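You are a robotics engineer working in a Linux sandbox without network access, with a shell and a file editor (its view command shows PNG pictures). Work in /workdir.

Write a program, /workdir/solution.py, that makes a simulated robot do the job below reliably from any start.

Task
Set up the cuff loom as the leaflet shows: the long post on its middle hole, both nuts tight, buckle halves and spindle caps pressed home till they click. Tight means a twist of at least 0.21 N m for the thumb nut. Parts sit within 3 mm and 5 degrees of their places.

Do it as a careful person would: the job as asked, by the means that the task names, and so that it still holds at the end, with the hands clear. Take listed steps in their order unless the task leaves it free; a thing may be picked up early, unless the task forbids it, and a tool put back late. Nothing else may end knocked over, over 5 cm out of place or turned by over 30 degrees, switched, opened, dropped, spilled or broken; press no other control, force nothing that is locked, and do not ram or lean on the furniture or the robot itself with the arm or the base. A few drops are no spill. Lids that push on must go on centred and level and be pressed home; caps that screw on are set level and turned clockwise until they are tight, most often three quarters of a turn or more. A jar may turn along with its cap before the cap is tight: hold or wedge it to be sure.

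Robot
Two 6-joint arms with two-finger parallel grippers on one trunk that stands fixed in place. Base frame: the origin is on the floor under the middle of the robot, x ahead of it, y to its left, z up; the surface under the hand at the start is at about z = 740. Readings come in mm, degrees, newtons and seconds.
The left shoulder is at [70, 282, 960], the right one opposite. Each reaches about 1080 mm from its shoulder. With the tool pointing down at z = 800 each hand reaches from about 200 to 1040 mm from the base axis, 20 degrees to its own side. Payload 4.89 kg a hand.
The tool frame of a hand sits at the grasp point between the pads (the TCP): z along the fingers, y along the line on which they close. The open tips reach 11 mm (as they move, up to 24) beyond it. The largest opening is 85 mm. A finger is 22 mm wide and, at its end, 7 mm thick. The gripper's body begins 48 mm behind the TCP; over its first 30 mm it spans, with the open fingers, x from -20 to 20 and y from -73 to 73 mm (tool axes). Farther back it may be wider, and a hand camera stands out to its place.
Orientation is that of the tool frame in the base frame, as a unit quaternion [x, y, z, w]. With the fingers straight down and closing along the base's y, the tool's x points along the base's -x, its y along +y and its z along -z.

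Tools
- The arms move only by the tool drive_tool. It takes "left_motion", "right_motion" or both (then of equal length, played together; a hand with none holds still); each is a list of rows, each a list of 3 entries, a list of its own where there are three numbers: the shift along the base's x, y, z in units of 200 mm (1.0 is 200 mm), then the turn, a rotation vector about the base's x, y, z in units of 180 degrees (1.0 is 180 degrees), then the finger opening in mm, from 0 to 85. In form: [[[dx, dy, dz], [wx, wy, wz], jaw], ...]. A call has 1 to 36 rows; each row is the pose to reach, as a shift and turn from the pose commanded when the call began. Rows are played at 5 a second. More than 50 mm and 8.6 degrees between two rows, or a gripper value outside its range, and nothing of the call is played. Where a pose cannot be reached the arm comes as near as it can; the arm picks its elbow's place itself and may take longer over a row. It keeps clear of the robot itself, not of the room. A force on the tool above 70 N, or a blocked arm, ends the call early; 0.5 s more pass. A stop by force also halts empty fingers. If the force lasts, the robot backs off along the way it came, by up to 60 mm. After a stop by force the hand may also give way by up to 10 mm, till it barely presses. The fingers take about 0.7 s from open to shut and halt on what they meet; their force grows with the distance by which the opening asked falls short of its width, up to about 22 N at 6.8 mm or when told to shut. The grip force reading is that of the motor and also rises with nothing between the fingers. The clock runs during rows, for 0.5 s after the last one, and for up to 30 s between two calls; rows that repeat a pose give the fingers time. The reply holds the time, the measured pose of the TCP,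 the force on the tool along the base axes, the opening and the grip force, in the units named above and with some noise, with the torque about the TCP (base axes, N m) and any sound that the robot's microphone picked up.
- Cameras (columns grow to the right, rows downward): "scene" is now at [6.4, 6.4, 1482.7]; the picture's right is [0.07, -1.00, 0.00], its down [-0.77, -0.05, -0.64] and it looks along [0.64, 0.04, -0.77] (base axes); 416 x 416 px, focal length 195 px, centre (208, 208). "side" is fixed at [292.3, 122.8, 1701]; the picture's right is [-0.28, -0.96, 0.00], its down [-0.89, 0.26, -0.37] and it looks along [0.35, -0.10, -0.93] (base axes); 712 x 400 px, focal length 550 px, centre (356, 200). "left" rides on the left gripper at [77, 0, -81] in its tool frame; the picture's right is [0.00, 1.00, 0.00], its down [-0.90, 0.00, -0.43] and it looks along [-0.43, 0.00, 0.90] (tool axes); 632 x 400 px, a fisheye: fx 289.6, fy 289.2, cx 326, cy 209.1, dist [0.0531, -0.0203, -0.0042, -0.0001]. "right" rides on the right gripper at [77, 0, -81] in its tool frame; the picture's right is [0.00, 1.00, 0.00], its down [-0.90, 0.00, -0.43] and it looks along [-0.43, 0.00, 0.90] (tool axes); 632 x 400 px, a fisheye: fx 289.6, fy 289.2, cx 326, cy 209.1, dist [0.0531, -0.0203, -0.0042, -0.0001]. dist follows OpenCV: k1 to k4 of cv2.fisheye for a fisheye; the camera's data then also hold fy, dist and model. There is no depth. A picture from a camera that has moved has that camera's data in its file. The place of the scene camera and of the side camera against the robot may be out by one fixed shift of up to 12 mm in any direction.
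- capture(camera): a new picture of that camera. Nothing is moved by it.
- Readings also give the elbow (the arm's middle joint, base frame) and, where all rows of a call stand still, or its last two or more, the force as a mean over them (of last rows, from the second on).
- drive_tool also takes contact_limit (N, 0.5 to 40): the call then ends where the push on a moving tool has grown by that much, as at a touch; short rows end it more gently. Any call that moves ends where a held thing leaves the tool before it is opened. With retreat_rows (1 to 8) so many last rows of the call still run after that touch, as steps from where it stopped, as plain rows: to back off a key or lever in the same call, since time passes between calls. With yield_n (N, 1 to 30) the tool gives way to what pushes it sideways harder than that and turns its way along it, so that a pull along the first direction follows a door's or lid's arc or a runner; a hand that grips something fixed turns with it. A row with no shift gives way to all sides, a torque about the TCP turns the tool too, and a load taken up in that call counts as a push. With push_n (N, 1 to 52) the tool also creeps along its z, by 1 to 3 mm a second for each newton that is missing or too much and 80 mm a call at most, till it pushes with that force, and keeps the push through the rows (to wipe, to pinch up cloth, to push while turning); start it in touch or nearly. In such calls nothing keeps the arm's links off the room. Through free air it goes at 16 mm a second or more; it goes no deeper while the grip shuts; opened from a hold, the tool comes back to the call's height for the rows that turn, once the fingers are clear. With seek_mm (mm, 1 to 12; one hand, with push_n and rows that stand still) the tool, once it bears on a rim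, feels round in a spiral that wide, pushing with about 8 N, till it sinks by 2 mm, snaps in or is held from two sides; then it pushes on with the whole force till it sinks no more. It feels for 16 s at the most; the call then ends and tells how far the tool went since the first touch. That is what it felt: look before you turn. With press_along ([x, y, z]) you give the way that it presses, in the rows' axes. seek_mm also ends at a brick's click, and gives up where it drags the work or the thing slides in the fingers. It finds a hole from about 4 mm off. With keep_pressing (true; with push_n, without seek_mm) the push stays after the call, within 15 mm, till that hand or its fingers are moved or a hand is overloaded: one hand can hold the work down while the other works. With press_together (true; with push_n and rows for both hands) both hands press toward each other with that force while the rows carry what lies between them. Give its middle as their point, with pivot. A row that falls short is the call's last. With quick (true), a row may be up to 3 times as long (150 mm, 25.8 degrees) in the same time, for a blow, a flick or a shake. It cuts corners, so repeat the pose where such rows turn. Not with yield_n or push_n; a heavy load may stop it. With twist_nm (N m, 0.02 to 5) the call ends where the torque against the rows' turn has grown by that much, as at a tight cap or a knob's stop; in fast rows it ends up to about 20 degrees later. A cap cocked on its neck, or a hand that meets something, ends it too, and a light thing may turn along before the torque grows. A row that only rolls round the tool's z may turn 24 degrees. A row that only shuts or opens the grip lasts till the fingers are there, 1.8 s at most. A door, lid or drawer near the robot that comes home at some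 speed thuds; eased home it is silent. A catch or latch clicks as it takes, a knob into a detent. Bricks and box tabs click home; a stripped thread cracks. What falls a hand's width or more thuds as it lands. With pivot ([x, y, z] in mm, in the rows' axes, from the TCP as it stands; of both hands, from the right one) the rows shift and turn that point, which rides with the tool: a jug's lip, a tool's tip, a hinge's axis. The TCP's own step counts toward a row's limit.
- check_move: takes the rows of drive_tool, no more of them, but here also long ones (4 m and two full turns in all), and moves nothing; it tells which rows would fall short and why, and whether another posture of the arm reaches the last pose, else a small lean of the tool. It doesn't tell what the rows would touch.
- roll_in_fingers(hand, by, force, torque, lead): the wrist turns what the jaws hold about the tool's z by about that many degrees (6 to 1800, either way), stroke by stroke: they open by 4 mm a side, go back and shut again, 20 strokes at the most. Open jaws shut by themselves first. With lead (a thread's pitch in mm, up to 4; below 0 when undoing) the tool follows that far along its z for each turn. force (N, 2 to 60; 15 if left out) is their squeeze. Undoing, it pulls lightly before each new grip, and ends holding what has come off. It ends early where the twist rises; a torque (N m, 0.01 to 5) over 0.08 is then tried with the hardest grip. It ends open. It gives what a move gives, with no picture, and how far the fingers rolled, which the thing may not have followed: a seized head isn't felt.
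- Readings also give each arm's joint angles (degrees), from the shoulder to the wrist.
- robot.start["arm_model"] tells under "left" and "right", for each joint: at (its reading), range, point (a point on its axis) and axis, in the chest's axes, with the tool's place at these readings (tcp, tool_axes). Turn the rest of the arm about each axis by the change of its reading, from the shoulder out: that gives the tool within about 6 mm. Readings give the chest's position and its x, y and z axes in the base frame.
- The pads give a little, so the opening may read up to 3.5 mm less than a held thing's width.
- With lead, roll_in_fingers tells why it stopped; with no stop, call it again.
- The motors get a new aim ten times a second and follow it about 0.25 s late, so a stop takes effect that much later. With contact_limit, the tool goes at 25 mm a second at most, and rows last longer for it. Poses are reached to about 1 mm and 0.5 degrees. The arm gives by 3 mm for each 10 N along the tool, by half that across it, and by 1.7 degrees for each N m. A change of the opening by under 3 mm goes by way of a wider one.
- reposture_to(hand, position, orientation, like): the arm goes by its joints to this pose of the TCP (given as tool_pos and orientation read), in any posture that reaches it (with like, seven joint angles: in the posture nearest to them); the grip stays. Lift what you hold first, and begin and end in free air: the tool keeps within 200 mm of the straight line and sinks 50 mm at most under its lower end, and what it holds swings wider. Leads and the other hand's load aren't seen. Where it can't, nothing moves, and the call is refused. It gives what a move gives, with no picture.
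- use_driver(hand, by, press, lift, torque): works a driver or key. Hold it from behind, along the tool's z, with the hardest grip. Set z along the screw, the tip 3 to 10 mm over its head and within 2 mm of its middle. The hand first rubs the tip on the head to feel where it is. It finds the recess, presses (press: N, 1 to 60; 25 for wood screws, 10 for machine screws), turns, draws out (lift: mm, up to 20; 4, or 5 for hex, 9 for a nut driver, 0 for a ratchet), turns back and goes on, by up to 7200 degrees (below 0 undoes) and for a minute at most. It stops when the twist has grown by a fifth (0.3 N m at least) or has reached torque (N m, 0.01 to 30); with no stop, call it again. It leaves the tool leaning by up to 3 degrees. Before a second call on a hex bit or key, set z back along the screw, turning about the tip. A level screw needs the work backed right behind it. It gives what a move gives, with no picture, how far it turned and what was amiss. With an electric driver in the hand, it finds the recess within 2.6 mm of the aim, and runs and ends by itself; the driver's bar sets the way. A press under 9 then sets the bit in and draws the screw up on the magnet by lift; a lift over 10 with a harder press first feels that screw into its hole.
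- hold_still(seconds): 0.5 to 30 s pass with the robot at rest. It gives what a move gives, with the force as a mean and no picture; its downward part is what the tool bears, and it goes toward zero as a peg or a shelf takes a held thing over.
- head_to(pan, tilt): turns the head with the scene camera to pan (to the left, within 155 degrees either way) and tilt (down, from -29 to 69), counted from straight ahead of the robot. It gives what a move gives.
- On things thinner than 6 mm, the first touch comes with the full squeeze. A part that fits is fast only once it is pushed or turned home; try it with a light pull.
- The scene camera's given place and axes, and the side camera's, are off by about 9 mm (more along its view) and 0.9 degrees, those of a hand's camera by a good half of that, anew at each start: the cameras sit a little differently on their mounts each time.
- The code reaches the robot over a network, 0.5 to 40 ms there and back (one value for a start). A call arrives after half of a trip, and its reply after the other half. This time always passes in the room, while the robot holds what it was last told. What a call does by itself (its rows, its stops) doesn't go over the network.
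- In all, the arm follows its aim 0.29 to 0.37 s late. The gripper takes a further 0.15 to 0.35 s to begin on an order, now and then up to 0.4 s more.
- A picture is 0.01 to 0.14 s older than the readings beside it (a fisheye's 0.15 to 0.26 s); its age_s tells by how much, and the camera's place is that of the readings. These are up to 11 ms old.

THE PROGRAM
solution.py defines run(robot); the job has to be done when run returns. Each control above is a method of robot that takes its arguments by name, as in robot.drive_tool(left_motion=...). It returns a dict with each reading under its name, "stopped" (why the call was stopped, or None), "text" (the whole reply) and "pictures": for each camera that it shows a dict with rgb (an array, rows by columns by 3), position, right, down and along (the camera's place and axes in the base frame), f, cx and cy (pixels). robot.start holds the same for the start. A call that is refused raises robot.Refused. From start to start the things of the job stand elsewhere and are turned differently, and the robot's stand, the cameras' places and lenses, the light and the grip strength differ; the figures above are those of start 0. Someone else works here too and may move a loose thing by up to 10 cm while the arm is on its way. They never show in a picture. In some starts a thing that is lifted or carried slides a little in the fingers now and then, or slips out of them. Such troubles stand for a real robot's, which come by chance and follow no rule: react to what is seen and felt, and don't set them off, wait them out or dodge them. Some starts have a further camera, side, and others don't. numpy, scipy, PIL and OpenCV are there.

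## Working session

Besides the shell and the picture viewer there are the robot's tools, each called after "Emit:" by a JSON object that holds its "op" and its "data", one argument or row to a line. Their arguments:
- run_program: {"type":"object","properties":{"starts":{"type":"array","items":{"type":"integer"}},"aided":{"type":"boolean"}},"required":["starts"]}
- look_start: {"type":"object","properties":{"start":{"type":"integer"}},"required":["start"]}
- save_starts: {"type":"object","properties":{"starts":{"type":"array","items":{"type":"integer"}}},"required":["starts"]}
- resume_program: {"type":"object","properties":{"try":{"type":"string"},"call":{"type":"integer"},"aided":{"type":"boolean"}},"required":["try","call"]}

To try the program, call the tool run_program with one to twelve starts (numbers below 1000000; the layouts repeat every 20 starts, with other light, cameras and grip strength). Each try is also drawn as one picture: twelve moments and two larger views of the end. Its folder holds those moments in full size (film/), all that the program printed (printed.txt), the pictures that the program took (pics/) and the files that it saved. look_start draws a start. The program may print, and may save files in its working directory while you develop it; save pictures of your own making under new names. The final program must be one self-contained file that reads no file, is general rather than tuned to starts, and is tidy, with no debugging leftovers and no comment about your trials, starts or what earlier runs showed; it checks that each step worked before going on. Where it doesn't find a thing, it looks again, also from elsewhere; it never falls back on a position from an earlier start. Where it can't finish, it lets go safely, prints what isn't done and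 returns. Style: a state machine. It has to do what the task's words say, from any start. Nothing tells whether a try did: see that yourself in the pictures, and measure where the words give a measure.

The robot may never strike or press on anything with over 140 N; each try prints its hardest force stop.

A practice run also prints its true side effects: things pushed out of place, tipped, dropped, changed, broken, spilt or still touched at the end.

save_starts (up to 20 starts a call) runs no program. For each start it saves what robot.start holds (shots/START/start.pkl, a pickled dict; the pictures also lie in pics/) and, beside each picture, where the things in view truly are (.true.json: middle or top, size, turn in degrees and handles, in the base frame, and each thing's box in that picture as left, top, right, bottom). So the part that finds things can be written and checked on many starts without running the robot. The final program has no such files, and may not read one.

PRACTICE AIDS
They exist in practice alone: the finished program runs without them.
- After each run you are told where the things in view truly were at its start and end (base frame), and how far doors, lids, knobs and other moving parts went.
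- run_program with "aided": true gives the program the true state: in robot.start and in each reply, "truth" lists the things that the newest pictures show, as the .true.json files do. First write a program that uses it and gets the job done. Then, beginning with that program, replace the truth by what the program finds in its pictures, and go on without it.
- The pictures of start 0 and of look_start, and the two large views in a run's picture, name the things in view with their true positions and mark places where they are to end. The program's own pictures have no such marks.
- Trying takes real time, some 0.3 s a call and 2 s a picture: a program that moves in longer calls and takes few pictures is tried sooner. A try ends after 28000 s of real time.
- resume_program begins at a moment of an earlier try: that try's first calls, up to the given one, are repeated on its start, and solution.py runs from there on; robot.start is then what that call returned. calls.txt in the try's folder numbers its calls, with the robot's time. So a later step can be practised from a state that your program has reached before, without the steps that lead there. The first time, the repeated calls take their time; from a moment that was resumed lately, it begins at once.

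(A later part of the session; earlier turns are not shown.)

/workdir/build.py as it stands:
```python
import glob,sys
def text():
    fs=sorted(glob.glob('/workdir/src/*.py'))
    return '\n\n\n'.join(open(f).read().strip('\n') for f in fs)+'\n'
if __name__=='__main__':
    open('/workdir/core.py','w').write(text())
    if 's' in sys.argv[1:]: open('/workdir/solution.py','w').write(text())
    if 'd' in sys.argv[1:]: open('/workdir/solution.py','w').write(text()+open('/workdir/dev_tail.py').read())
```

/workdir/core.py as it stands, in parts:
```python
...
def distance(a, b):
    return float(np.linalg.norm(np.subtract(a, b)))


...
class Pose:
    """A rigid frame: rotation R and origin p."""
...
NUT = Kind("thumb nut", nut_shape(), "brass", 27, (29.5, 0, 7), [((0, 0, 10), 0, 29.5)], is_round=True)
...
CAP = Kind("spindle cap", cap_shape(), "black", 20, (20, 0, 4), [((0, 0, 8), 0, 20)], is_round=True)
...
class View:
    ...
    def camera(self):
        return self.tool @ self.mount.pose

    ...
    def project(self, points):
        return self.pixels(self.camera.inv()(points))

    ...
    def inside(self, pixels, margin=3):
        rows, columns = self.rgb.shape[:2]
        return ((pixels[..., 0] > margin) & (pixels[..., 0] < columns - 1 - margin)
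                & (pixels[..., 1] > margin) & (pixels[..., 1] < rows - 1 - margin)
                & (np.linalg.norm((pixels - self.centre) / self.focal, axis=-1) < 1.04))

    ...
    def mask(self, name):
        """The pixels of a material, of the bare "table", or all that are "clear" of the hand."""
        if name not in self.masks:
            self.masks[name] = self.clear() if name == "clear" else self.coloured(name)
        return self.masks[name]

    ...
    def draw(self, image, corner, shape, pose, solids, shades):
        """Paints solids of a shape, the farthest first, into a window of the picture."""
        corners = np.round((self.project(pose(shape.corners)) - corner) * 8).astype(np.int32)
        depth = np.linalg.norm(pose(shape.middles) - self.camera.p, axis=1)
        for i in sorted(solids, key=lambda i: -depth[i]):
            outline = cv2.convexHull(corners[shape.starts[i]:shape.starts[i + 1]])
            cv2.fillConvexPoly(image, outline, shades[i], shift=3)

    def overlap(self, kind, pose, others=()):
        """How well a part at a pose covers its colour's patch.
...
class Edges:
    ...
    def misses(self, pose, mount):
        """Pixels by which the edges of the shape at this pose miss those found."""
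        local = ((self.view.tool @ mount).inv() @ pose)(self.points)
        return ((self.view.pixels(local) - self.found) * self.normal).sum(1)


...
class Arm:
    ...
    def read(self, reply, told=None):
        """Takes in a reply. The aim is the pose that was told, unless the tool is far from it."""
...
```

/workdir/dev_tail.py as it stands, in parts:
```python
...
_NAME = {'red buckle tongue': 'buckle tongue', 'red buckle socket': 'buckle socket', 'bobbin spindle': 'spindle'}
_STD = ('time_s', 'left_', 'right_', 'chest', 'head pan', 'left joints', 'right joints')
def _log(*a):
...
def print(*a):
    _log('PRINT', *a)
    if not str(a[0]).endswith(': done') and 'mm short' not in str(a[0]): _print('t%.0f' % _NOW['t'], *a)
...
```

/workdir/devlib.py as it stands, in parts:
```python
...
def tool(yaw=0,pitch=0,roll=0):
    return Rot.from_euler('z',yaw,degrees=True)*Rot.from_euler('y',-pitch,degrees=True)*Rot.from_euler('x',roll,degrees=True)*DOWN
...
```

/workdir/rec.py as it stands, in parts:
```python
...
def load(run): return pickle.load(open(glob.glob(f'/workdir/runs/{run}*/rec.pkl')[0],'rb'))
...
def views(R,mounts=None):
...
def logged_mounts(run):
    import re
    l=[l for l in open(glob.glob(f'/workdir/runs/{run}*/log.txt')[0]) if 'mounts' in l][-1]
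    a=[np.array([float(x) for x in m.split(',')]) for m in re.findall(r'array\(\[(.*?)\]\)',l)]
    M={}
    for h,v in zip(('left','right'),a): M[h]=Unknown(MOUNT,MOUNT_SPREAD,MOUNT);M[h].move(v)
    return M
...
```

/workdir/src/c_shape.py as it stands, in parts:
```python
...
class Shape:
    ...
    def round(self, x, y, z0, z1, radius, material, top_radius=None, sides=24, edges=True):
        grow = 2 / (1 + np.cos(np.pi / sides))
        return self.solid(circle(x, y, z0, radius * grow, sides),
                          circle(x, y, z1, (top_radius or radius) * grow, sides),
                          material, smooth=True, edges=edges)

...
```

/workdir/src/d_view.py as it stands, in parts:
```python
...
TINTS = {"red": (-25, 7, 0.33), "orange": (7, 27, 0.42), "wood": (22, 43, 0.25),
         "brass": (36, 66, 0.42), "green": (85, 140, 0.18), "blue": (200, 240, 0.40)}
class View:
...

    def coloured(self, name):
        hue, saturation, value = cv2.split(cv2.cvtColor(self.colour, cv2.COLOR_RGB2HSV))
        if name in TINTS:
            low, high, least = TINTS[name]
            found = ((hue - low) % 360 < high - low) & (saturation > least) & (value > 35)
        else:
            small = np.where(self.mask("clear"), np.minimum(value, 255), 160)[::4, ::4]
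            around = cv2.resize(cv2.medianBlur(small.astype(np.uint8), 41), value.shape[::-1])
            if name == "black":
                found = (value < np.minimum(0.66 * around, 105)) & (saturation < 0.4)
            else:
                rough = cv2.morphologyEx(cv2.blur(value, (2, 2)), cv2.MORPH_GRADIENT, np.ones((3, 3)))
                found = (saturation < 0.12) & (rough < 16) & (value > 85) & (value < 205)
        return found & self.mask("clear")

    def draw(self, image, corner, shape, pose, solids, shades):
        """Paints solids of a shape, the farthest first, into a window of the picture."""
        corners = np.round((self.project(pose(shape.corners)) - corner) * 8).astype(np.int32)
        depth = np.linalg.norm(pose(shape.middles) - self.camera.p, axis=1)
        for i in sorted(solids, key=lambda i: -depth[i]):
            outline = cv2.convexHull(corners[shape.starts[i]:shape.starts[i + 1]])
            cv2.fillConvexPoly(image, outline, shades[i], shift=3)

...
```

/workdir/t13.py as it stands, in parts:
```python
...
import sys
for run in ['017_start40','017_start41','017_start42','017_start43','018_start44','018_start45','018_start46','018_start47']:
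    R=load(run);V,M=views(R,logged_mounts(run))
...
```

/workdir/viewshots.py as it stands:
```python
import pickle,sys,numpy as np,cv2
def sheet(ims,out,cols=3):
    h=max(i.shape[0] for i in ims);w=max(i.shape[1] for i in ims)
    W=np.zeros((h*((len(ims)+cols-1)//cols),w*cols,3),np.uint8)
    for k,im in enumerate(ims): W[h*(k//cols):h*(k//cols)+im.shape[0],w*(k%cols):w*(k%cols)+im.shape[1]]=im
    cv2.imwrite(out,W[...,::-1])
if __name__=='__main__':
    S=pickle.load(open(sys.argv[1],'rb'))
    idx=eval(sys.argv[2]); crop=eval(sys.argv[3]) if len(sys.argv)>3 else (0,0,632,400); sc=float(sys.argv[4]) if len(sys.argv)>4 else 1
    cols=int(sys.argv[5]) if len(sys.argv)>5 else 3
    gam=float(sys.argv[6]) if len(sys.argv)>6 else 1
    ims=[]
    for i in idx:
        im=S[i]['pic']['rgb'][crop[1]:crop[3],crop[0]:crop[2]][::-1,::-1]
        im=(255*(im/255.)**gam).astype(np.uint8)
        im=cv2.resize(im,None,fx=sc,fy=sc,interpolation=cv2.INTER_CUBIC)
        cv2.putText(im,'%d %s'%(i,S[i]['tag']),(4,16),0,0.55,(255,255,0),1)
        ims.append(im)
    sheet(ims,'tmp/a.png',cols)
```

```bash
cd /workdir && cat > t14.py <<'EOF'
from rec import *
seen=set()
for run in ['018_start45','018_start46','018_start47']:
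    R=load(run)
    for name,kw,o in R:
        s=o.get('stopped')
        ls=[l for l in o.get('text','').split('\n') if not l.startswith(('time_s', 'left_', 'right_', 'chest', 'head pan', 'left joints', 'right joints'))]
        import re
        key=re.sub(r'[-\d.]+','#',' '.join(ls))
        if name!='capture' and name!='start' and key not in seen: seen.add(key);print(name,{k:v for k,v in kw.items() if 'motion' not in k},ls,'\n')
EOF
python3 t14.py | cut -c1-700; for s in 45 46; do awk '/STATE insert/{f=1;print $0;next} /STATE/{f=0} f' runs/018_start$s/log.txt | grep -v land | grep -E "STATE|seek|PRINT|contact_limit" | sed -e 's/the force on the tool changed by as much as was asked.*/TOUCH/' -e 's/  */ /g' -e 's/yaw.*F /F /' -e 's/Tz.*j6 [-0-9.]*//' | cut -c1-170; done | awk '/STATE/{printf "\n%s", $0; next} {last=$0; if ($0 ~ /TOUCH|snap|seek|PRINT/) printf " |%s", $0}' | cut -c1-330
```

```text
drive_tool {} [] 

drive_tool {'contact_limit': 4.0} ["stopped in row 18 (left hand): the force on the tool changed by as much as was asked; the commanded pose now lies on the row's line, as far along as the tool got"] 

drive_tool {'twist_nm': 0.12} ['stopped in row 5 (left hand): the torque grew by the amount asked; the commanded pose is now the measured one'] 

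roll_in_fingers {'hand': 'left', 'by': 80, 'lead': 1.25, 'torque': 0.32} ['fingers rolled: 0.0', 'strokes: 2', 'stopped: the twist at the wrist rose to the torque asked for'] 

drive_tool {'contact_limit': 4.0} ["stopped in row 12 (right hand): the force on the tool changed by as much as was asked; the commanded pose now lies on the row's line, as far along as the tool got"] 

drive_tool {'twist_nm': 0.12} ['stopped in row 4 (right hand): the torque grew by the amount asked; the commanded pose is now the measured one'] 

drive_tool {'contact_limit': 18} ['heard: snap'] 

drive_tool {'push_n': 8, 'seek_mm': 4, 'press_along': [0.0, 0.0, -1.0]} ['the left tool went since the first touch: [3.2, -1.9, -1.0]'] 

drive_tool {'contact_limit': 18} ['heard: snap', "stopped in row 21 (right hand): the force on the tool changed by as much as was asked; the commanded pose now lies on the row's line, as far along as the tool got"] 

drive_tool {'push_n': 8, 'seek_mm': 4, 'press_along': [0.0, 0.0, -1.0]} ['the right tool went since the first touch: [0.4, -0.2, -12.1]', 'stopped in row 1 (right hand): it sank and bears again, or is held from two sides; the commanded pose is now the measured one'] 

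drive_tool {'contact_limit': 12} ['heard: snap', "stopped in row 16 (left hand): the force on the tool changed by as much as was asked; the commanded pose now lies on the row's line, as far along as the tool got"] 

drive_tool {'push_n': 8, 'seek_mm': 4, 'press_along': [0.0, 0.0, -1.0]} ['the right tool went since the first touch: [-1.9, -0.3, -1.8]'] 


STATE insert short post t118 | #34 l t127 [623.1 241.4 799.6] F [ 0.2 -0.3 -0.2]  {'contact_limit': 4.0} | stopped in row 18 (left hand): TOUCH
STATE insert long post t156 | #48 l t164 [623. -1.6 800. ] F [ 0. 0. -0.4]  {'contact_limit': 4.0} | stopped in row 19 (left hand): TOUCH
STATE insert nut of the short post t191 | #62 l t199 [622.4 284.5 804.4] F [-0.6 0.6 -2.5]  {'contact_limit': 4.0} | stopped in row 12 (left hand): TOUCH
STATE insert nut of the long post t363 | #110 r t371 [623.2 -66. 804.7] F [-0.5 0.2 -0.6]  {'contact_limit': 4.0} | stopped in row 12 (right hand): TOUCH
STATE insert buckle tongue t541 | #159 l t551 [622.3 205.7 831.1] F [ 0.7 -14.9 -0.6]  {'contact_limit': 18} | heard: snap
STATE insert buckle socket t582 | #174 l t592 [622.2 39.4 831.5] F [ 2.4 12.9 -1.5]  {'contact_limit': 18} | heard: snap
STATE insert spindle of the orange bobbin t615 | #188 l t626 [696.9 145.4 822.6] F [-0.2 0.7 0.4]  {'contact_limit': 4.0} | stopped in row 16 (left hand): TOUCH
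STATE insert spindle of the green bobbin t646 | #202 l t655 [695.2 55.1 833.2] F [-0.3 0.6 -1. ]  {'contact_limit': 4.0} | stopped in row 9 (left hand): TOUCH | #203 l t673 [698.6 53. 820.4] F [-2.5 8.4 8.3]  {'push_n': 8, 'seek_mm': 4, 'press_along': [0.0, 0.0, -1.0]} | the left tool went since the first touch: [3.2, -1.9, -1.0
STATE insert orange bobbin t699 | #217 l t708 [696.7 145.1 812.3] F [ 0.9 -1. 1. ]  {'contact_limit': 4.0} | stopped in row 29 (left hand): TOUCH
STATE insert green bobbin t731 | #231 l t741 [697.4 55. 812.6] F [-0.1 -0.1 0.1]  {'contact_limit': 4.0} | stopped in row 29 (left hand): TOUCH
STATE insert cap of the orange bobbin t766 | #245 l t773 [698. 144.6 837.4] F [-1.8 1.1 11.3]  {'contact_limit': 12} | heard: snap
STATE insert cap of the green bobbin t806 | #260 r t814 [696.5 55.2 837.8] F [-0.8 -1.5 10.2]  {'contact_limit': 12} | heard: snap
STATE insert short post t123 | #35 r t130 [571.9 141.8 823. ] F [-0.6 0.3 -0.5]  {'contact_limit': 4.0} | stopped in row 8 (right hand): TOUCH |PRINT short post: stopped 23.0 mm short of its place
STATE insert short post t132 | #39 r t137 [573. 140.9 800.1] F [ 0.8 -0.3 0.1]  {'contact_limit': 4.0} | stopped in row 19 (right hand): TOUCH
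STATE insert long post t170 | #54 l t178 [ 573.7 -100.7 824.8] F [ 0.4 -0.2 -1.1]  {'contact_limit': 4.0} | stopped in row 9 (left hand): TOUCH |PRINT long post: stopped 23.1 mm short of its place
STATE insert long post t179 | #58 l t184 [573.1 -99.9 802.2] F [-0.1 0.3 -1.7]  {'contact_limit': 4.0} | stopped in row 17 (left hand): TOUCH
STATE insert nut of the short post t210 | #72 l t217 [572.8 184.2 805.1] F [ 0.6 -1. 1.1]  {'contact_limit': 4.0} | stopped in row 12 (left hand): TOUCH
STATE insert nut of the long post t371 | #120 r t379 [ 572.8 -165.2 805.3] F [ 0.2 0. -0.2]  {'contact_limit': 4.0} | stopped in row 12 (right hand): TOUCH
STATE insert buckle tongue t529 | #167 r t538 [572.8 103.4 830.9] F [ 1.6 -0.1 -0.3]  {'contact_limit': 18} | heard: snap | stopped in row 21 (right hand): TOUCH
STATE insert buckle socket t569 | #182 l t579 [572.1 -59.2 830.7] F [-2. 14.8 1.7]  {'contact_limit': 18} | heard: snap
STATE insert spindle of the orange bobbin t602 | #196 l t613 [645.8 45.5 820.6] F [ 0.9 -0.8 -0.4]  {'contact_limit': 4.0} | stopped in row 16 (left hand): TOUCH
STATE insert spindle of the green bobbin t642 | #211 r t652 [646.6 -44. 835.2] F [ 0.6 -0.2 1.5]  {'contact_limit': 4.0} | stopped in row 11 (right hand): TOUCH | #212 r t655 [647.5 -43.8 822.9] F [0.3 0.5 1.2]  {'push_n': 8, 'seek_mm': 4, 'press_along': [0.0, 0.0, -1.0]} | the right tool went since the first touch: [0.4, -0.2, 
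STATE insert orange bobbin t686 | #227 l t695 [644.6 45.2 809.6] F [ 0.8 -0.7 0.7]  {'contact_limit': 4.0} | stopped in row 28 (left hand): TOUCH
STATE insert green bobbin t726 | #242 r t736 [646.8 -44.2 814.7] F [-0.8 0.1 0.6]  {'contact_limit': 4.0} | stopped in row 29 (right hand): TOUCH
STATE insert cap of the orange bobbin t767 | #257 l t774 [646.1 46.4 847.5] F [0. 0.1 2. ]  {'contact_limit': 12} | stopped in row 12 (left hand): TOUCH |PRINT cap of the orange bobbin: stopped 10.3 mm short of its place
STATE insert cap of the orange bobbin t775 | #261 l t779 [646.8 46.2 847.5] F [ 0.1 -0.3 1.9]  {'contact_limit': 12} | stopped in row 11 (left hand): TOUCH |PRINT cap of the orange bobbin: stopped 10.3 mm short of its place
STATE insert cap of the orange bobbin t780 | #265 l t784 [647.2 45.4 847.7] F [0.4 0.1 2.1]  {'contact_limit': 12} | stopped in row 10 (left hand): TOUCH |PRINT cap of the orange bobbin: stopped 10.4 mm short of its place
STATE insert cap of the orange bobbin t786 | #269 l t791 [646.5 45.4 838. ] F [ 0.5 -0.5 0.6]  {'contact_limit': 12} | heard: snap | stopped in row 16 (left hand): TOUCH
```

```bash
cd /workdir && cat > t15.py <<'EOF'
import numpy as np
from itertools import product
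rng=np.random.default_rng(0)
G=np.array(list(product(np.arange(-4,4.1,0.25),repeat=2)))
def policy(a,s0,k,s,fade):
    def f(misses):
        odds=-a*np.log1p((G**2).sum(1)/s0**2)
        for age,m in enumerate(misses[::-1]): odds=odds-k*fade**age*np.exp(-((G-m)**2).sum(1)/s**2)
        return G[odds.argmax()]
    return f
for name,pol in [('centre',lambda m:np.zeros(2))]+[(p,policy(*p)) for p in [(2,1,2,0.8,1),(2,1,2,0.8,0.95),(2,1,3,0.7,0.95),(1.5,1,3,0.8,0.97),(2,1,4,0.7,0.97),(2,1,3,0.7,1)]]:
    out=[]
    for sig,noise in ((0.5,0.3),(0.5,0.8),(1.5,0.3),(1.5,0.8)):
        n=[]
        for _ in range(150):
            h=rng.normal(0,sig,2);ms=[]
            for i in range(41):
                x=pol(ms)+rng.normal(0,noise,2)
                if np.linalg.norm(x-h)<0.7:break
                ms.append(x+rng.normal(0,0.15,2))
            n.append(i+1)
        n=np.array(n);out.append('%.1f/%.2f/%.2f'%(n.mean(),(n>16).mean(),(n>40).mean()))
    print(name,out)
EOF
python3 t15.py
```

```text
centre ['5.7/0.09/0.07', '4.2/0.02/0.00', '29.9/0.74/0.66', '21.9/0.51/0.42']
(2, 1, 2, 0.8, 1) ['2.8/0.01/0.01', '4.5/0.02/0.01', '14.0/0.33/0.09', '14.3/0.31/0.11']
(2, 1, 2, 0.8, 0.95) ['2.5/0.01/0.00', '4.4/0.03/0.00', '16.3/0.37/0.19', '18.3/0.42/0.21']
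(2, 1, 3, 0.7, 0.95) ['2.7/0.01/0.00', '4.4/0.01/0.00', '16.5/0.35/0.19', '16.5/0.41/0.17']
(1.5, 1, 3, 0.8, 0.97) ['3.1/0.03/0.01', '6.1/0.08/0.01', '15.7/0.36/0.15', '17.1/0.40/0.19']
(2, 1, 4, 0.7, 0.97) ['2.7/0.00/0.00', '5.0/0.05/0.00', '14.6/0.32/0.11', '16.7/0.35/0.15']
(2, 1, 3, 0.7, 1) ['2.9/0.01/0.01', '4.7/0.02/0.01', '13.6/0.31/0.10', '14.9/0.31/0.13']
```

```bash
cd /workdir && grep -h -A4 "STATE check" runs/018_start4[5-7]/log.txt | grep -E "capture|settle" | sed 's/  */ /g' | paste - - | cut -c1-200; cat > t12.py <<'EOF'
from t7 import *
ims=[]
for run in ('018_start45','018_start46'):
  R=load(run);V,M=views(R,logged_mounts(run))
  L=open(glob.glob(f'runs/{run}/log.txt')[0]).read().split('\n')
  for i,l in enumerate(L):
    if l.startswith('STATE check nut'):
        k=int(L[i+1].split()[-1]);v=V[k]
        c=min((t['centre'] for t in v.truth if t['name']=='thumb nut'),key=lambda c:distance(c,v.tool.p));print(c)
        a=draw(v,[(NUT.shape,Pose(p=np.array(c)-[0,0,7.5]))],crop=(c,50),sc=3,text=k)
        rgb=v.rgb;v.rgb=np.dstack([v.mask('brass')*255,v.mask('clear')*80,v.mask('table')*120]).astype(np.uint8)
        ims.append(np.vstack([a,draw(v,crop=(c,50),sc=3)]));v.rgb=rgb
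cv2.imwrite('tmp/a.png',np.hstack(ims)[...,::-1])
EOF
python3 t12.py
```

```text
 #37 capture pic 13	 settle measure short post merit 0.85 [622.79 241.44 758. ] yaw -89.9 tilt 0.0 moved [0.1 0.27 0. ] truth-est [ 0.24 -0.06 -0.55] tilt 90
 #51 capture pic 16	 settle measure long post merit 0.87 [622.95 -1.06 758. ] yaw 90.3 tilt 0.0 moved [-0.25 -0.31 0. ] truth-est [-0.09 -0.09 -0.55] tilt 90
 #98 capture pic 19	 settle measure thumb nut merit 0.82 [622.1 285.25 766. ] yaw -89.8 tilt 0.0 moved [-0.7 0.44 0. ] truth-est [-0.1 -0.25 -0.5 ] tilt 0
 #146 capture pic 22	 settle measure thumb nut merit 0.65 [622.55 -65.59 766. ] yaw -89.9 tilt 0.0 moved [-0.54 -0.26 0. ] truth-est [ 0.45 0.59 -0.5 ] tilt 0
 #162 capture pic 25	 settle measure buckle tongue merit 0.80 [622.49 218.03 806.5 ] yaw 90.1 tilt 0.0 moved [0.24 0.21 0. ] truth-est [-0.49 -0.58 -0.8 ] tilt 90
 #177 capture pic 28	 settle measure buckle socket merit 0.93 [622.02 9.37 806.5 ] yaw -89.7 tilt 0.0 moved [-0.09 -0.28 0. ] truth-est [ 0.12 -0.02 0.2 ] tilt 90
 #191 capture pic 31	 settle measure spindle merit 0.81 [696.95 145.05 744. ] yaw -89.9 tilt 0.1 moved [-0.02 -0.06 -0. ] truth-est [ 0.04 -0.01 0.5 ] tilt 0
 #206 capture pic 34	 settle measure spindle merit 0.79 [696.97 54.83 744. ] yaw -89.8 tilt 0.3 moved [ 0.16 -0.07 -0. ] truth-est [-0.18 0.24 0.5 ] tilt 0
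 #220 capture pic 37	 settle measure orange bobbin merit 0.95 [697.04 144.66 762. ] yaw -89.8 tilt 0.3 moved [ 0.3 -0.14 0. ] truth-est [0.08 0.29 0. ] tilt 0
 #234 capture pic 40	 settle measure green bobbin merit 0.93 [697.16 55.58 762. ] yaw -89.8 tilt 0.4 moved [-0.02 0.13 0. ] truth-est [-0.15 -0.42 0. ] tilt 0
 #248 capture pic 43	 settle measure spindle cap merit 0.80 [696.87 144.69 809. ] yaw -90.0 tilt 0.1 moved [ 0.11 -0.03 0. ] truth-est [0.13 0.32 0.1 ] tilt 0
 #263 capture pic 46	 settle measure spindle cap merit 0.64 [697.07 55.23 809. ] yaw -89.9 tilt 0.4 moved [ 0.94 -0.07 0. ] truth-est [-0.01 -0.23 0.1 ] tilt 0
 #42 capture pic 14	 settle measure short post merit 0.88 [573. 140.69 758. ] yaw -89.5 tilt 0.0 moved [-0.08 0.24 0. ] truth-est [ 0.13 -0.31 -0.55] tilt 90
 #61 capture pic 18	 settle measure long post merit 0.87 [ 573.22 -100.78 758. ] yaw 89.7 tilt 0.0 moved [-0.25 0.04 0. ] truth-est [-0.08 -0.37 -0.55] tilt 90
 #108 capture pic 21	 settle measure thumb nut merit 0.82 [571.7 185.14 766. ] yaw -89.8 tilt 0.0 moved [-0.91 0.18 0. ] truth-est [ 0.3 -0.14 -0.5 ] tilt 0
 #156 capture pic 24	 settle measure thumb nut merit 0.60 [ 571.84 -165.31 766. ] yaw -89.6 tilt 0.0 moved [-1.39 -0.5 0. ] truth-est [ 0.16 0.31 -0.5 ] tilt 0
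 #170 capture pic 27	 settle measure buckle tongue merit 0.92 [572.46 117.2 806.5 ] yaw 90.2 tilt 0.0 moved [ 0.45 -0.74 0. ] truth-est [ 0.54 0.25 -0.8 ] tilt 90
 #185 capture pic 30	 settle measure buckle socket merit 0.91 [571.97 -89.56 806.5 ] yaw -90.3 tilt 0.0 moved [-0. 0.73 0. ] truth-est [-0.08 -0.09 0.2 ] tilt 90
 #199 capture pic 33	 settle measure spindle merit 0.84 [646.64 45.41 744. ] yaw -90.1 tilt 0.2 moved [-0.09 -0.07 -0. ] truth-est [ 0.45 -0.3 0.5 ] tilt 0
 #215 capture pic 36	 settle measure spindle merit 0.88 [646.74 -44.45 744. ] yaw -90.1 tilt 0.2 moved [-0.04 -0.15 -0. ] truth-est [ 0.3 -0.45 0.5 ] tilt 0
 #230 capture pic 39	 settle measure orange bobbin merit 0.97 [647.1 44.94 762. ] yaw -90.1 tilt 0.7 moved [ 0.78 -0.04 0. ] truth-est [0.15 0.02 0. ] tilt 0
 #245 capture pic 42	 settle measure green bobbin merit 0.94 [646.32 -44.19 762. ] yaw -90.1 tilt 0.3 moved [-0.43 0.59 0. ] truth-est [-0.39 0.26 0. ] tilt 0
 #272 capture pic 48	 settle measure spindle cap merit 0.75 [646.95 45.3 808.99] yaw -90.0 tilt 1.0 moved [-1.14 -0.02 0. ] truth-est [-0.11 -0.29 0.11] tilt 0
 #58 capture pic 18	 settle measure short post merit 0.92 [541.33 124.79 758. ] yaw -85.2 tilt 0.0 moved [ 0.14 -0.3 0. ] truth-est [ 0.07 -0.35 -0.55] tilt 90
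 #73 capture pic 21	 settle measure long post merit 0.88 [ 560.97 -115.28 758. ] yaw 94.6 tilt 0.0 moved [0.21 0.52 0. ] truth-est [-0.44 0.03 -0.55] tilt 90
 #120 capture pic 24	 settle measure thumb nut merit 0.85 [536.56 168.63 766. ] yaw -85.2 tilt 0.0 moved [-0.63 0.19 0. ] truth-est [ 0.44 0.37 -0.5 ] tilt 0
[622.0, 285.0, 773.0]
[623.0, -65.0, 773.0]
[572.0, 185.0, 773.0]
[572.0, -165.0, 773.0]
```

View /workdir/tmp/a.png

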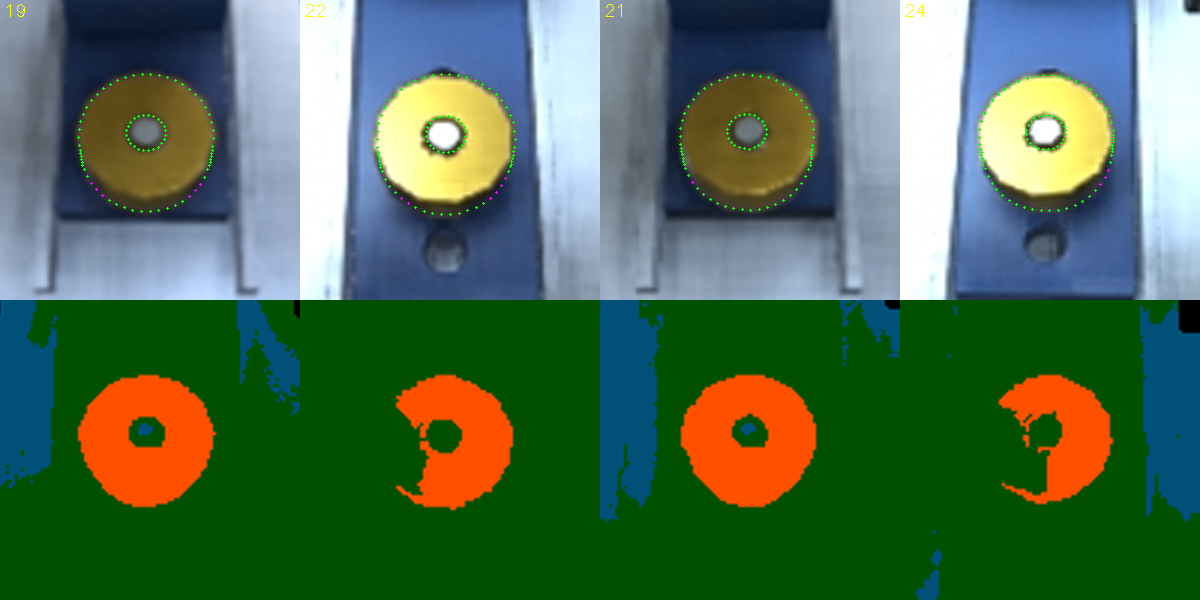

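```bash
cd /workdir && cat > t13.py <<'EOF'
from rec import *
import sys
def masks(v):
    hue, saturation, value = cv2.split(cv2.cvtColor(v.colour, cv2.COLOR_RGB2HSV))
    small = np.where(v.mask("clear"), np.minimum(value, 255), 160)[::4, ::4]
    around = cv2.resize(cv2.medianBlur(small.astype(np.uint8), 41), value.shape[::-1])
    out={'old':(value < np.minimum(0.66 * around, 105)) & (saturation < 0.4)}
    blue=v.colour[...,2]-v.colour[...,0]
    for a,b,k in ((0.5,75,15),(0.45,66,15),(0.55,82,15),(0.5,75,21)):
        dark=((value<np.minimum(a*around,b))&(saturation<0.4)).astype(np.uint8)
        out[(a,b,k)]=(cv2.morphologyEx(dark,cv2.MORPH_CLOSE,cv2.getStructuringElement(cv2.MORPH_ELLIPSE,(k,k)))>0)&(value<0.85*around)&(saturation<0.4)
    for g,t in ((2,0.5),(3,0.5),(3,0.45),(4,0.45)):
        out[('blue',g,t)]=(value-g*cv2.blur(blue,(3,3))<t*np.minimum(around,165))&(value<0.8*np.minimum(around,165))&(saturation<0.4)
    return out
res={}
for run in ['017_start40','017_start41','017_start42','017_start43','018_start44','018_start45','018_start46','018_start47']:
    R=load(run);V,M=views(R,logged_mounts(run))
    for k in list(V)[2:]:
        v=V[k];ms=None
        for t in v.truth or []:
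            if t['name']!='spindle cap' or t['tilt']>5: continue
            c=np.array(t['centre'],float);d=distance(c,v.camera.p)
            if d>420 or not v.inside(v.project(c),25): continue
            pose=Pose(p=c-[0,0,8.9]);im=np.zeros(v.rgb.shape[:2],np.uint8);v.draw(im,np.zeros(2),CAP.shape,pose,[0,1],[1,1])
            if v.mask('clear')[im>0].mean()<0.5: continue
            ms=ms or masks(v)
            for n,m in ms.items():
                v.masks['black']=m&v.mask('clear');b,e,_=v.overlap(CAP,pose)
                res.setdefault(n,{}).setdefault('table' if c[2]<752 else 'spindle' if c[2]<822 else 'held',[]).append(b/max(e,1))
for n,r in res.items(): print(n,{k:(len(x),np.percentile(x,[0,5,15,50]).round(2).tolist()) for k,x in r.items()})
EOF
python3 t13.py
```

```text
old {'table': (230, [0.11, 0.57, 0.69, 0.86]), 'held': (6, [0.77, 0.78, 0.8, 0.85]), 'spindle': (31, [0.44, 0.5, 0.54, 0.64])}
(0.5, 75, 15) {'table': (230, [0.11, 0.69, 0.74, 0.84]), 'held': (6, [0.85, 0.85, 0.85, 0.86]), 'spindle': (31, [0.43, 0.49, 0.51, 0.57])}
(0.45, 66, 15) {'table': (230, [0.1, 0.68, 0.73, 0.81]), 'held': (6, [0.86, 0.86, 0.87, 0.89]), 'spindle': (31, [0.32, 0.42, 0.44, 0.52])}
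(0.55, 82, 15) {'table': (230, [0.11, 0.68, 0.75, 0.85]), 'held': (6, [0.82, 0.82, 0.83, 0.85]), 'spindle': (31, [0.43, 0.51, 0.52, 0.61])}
(0.5, 75, 21) {'table': (230, [0.11, 0.67, 0.73, 0.84]), 'held': (6, [0.73, 0.74, 0.77, 0.85]), 'spindle': (31, [0.43, 0.49, 0.51, 0.69])}
('blue', 2, 0.5) {'table': (230, [0.09, 0.76, 0.83, 0.87]), 'held': (6, [0.87, 0.88, 0.9, 0.91]), 'spindle': (31, [0.38, 0.43, 0.47, 0.61])}
('blue', 3, 0.5) {'table': (230, [0.09, 0.77, 0.83, 0.88]), 'held': (6, [0.87, 0.87, 0.89, 0.9]), 'spindle': (31, [0.33, 0.39, 0.41, 0.58])}
('blue', 3, 0.45) {'table': (230, [0.07, 0.74, 0.81, 0.86]), 'held': (6, [0.86, 0.87, 0.88, 0.89]), 'spindle': (31, [0.32, 0.36, 0.38, 0.56])}
('blue', 4, 0.45) {'table': (230, [0.07, 0.74, 0.82, 0.86]), 'held': (6, [0.86, 0.86, 0.87, 0.88]), 'spindle': (31, [0.31, 0.33, 0.37, 0.56])}
```

```bash
cd /workdir && python3 - <<'EOF'
import re
p='src/d_view.py';s=open(p).read()
old=s[s.index('    def coloured(self, name):'):s.index('    def draw(self, image')]
new='''    def coloured(self, name):
        hue, saturation, value = cv2.split(cv2.cvtColor(self.colour, cv2.COLOR_RGB2HSV))
        if name in TINTS:
            low, high, least = TINTS[name]
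            glare = np.interp(self.rgb.max(2), (215, 250), (1, 0.3))
            found = ((hue - low) % 360 < high - low) & (saturation > least * glare) & (value > 35)
        elif name == "black":
            small = np.where(self.mask("clear"), np.clip(value, 125, 165), 160)[::4, ::4]
            around = cv2.resize(cv2.medianBlur(small.astype(np.uint8), 41), value.shape[::-1])
            bluish = cv2.blur(self.colour[..., 2] - self.colour[..., 0], (3, 3))
            found = (value - 2 * bluish < 0.5 * around) & (value < 0.8 * around) & (saturation < 0.4)
        else:
            rough = cv2.morphologyEx(cv2.blur(value, (2, 2)), cv2.MORPH_GRADIENT, np.ones((3, 3)))
            found = (saturation < 0.12) & (rough < 16) & (value > 85) & (value < 205)
        return found & self.mask("clear")

'''
open(p,'w').write(s.replace(old,new))
EOF
python3 build.py; cat > t12.py <<'EOF'
from t7 import *
ims=[]
for run,ks,c in (('018_start45',(43,46),None),('018_start46',(48,49,53,62),None)):
  R=load(run);V,M=views(R,logged_mounts(run))
  for k in ks:
        v=V[k]
        c=min((t['centre'] for t in v.truth if t['name']=='spindle cap'),key=lambda c:distance(c[:2],v.tool.p[:2]));print(c)
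        a=draw(v,[(CAP.shape,Pose(p=np.array(c)-[0,0,8.9]))],crop=(c,50),sc=2,text=k)
        rgb=v.rgb;v.rgb=np.dstack([v.mask('black')*255,v.mask('clear')*80,v.mask('table')*120]).astype(np.uint8)
        ims.append(np.vstack([a,draw(v,crop=(c,50),sc=2)]));v.rgb=rgb
cv2.imwrite('tmp/a.png',np.hstack(ims)[...,::-1])
EOF
python3 t12.py
```

```text
[697.0, 145.0, 818.0]
[697.0, 55.0, 818.0]
[647.0, 45.0, 818.0]
[720.0, 68.0, 749.0]
[720.0, 68.0, 749.0]
[720.0, 68.0, 749.0]
```

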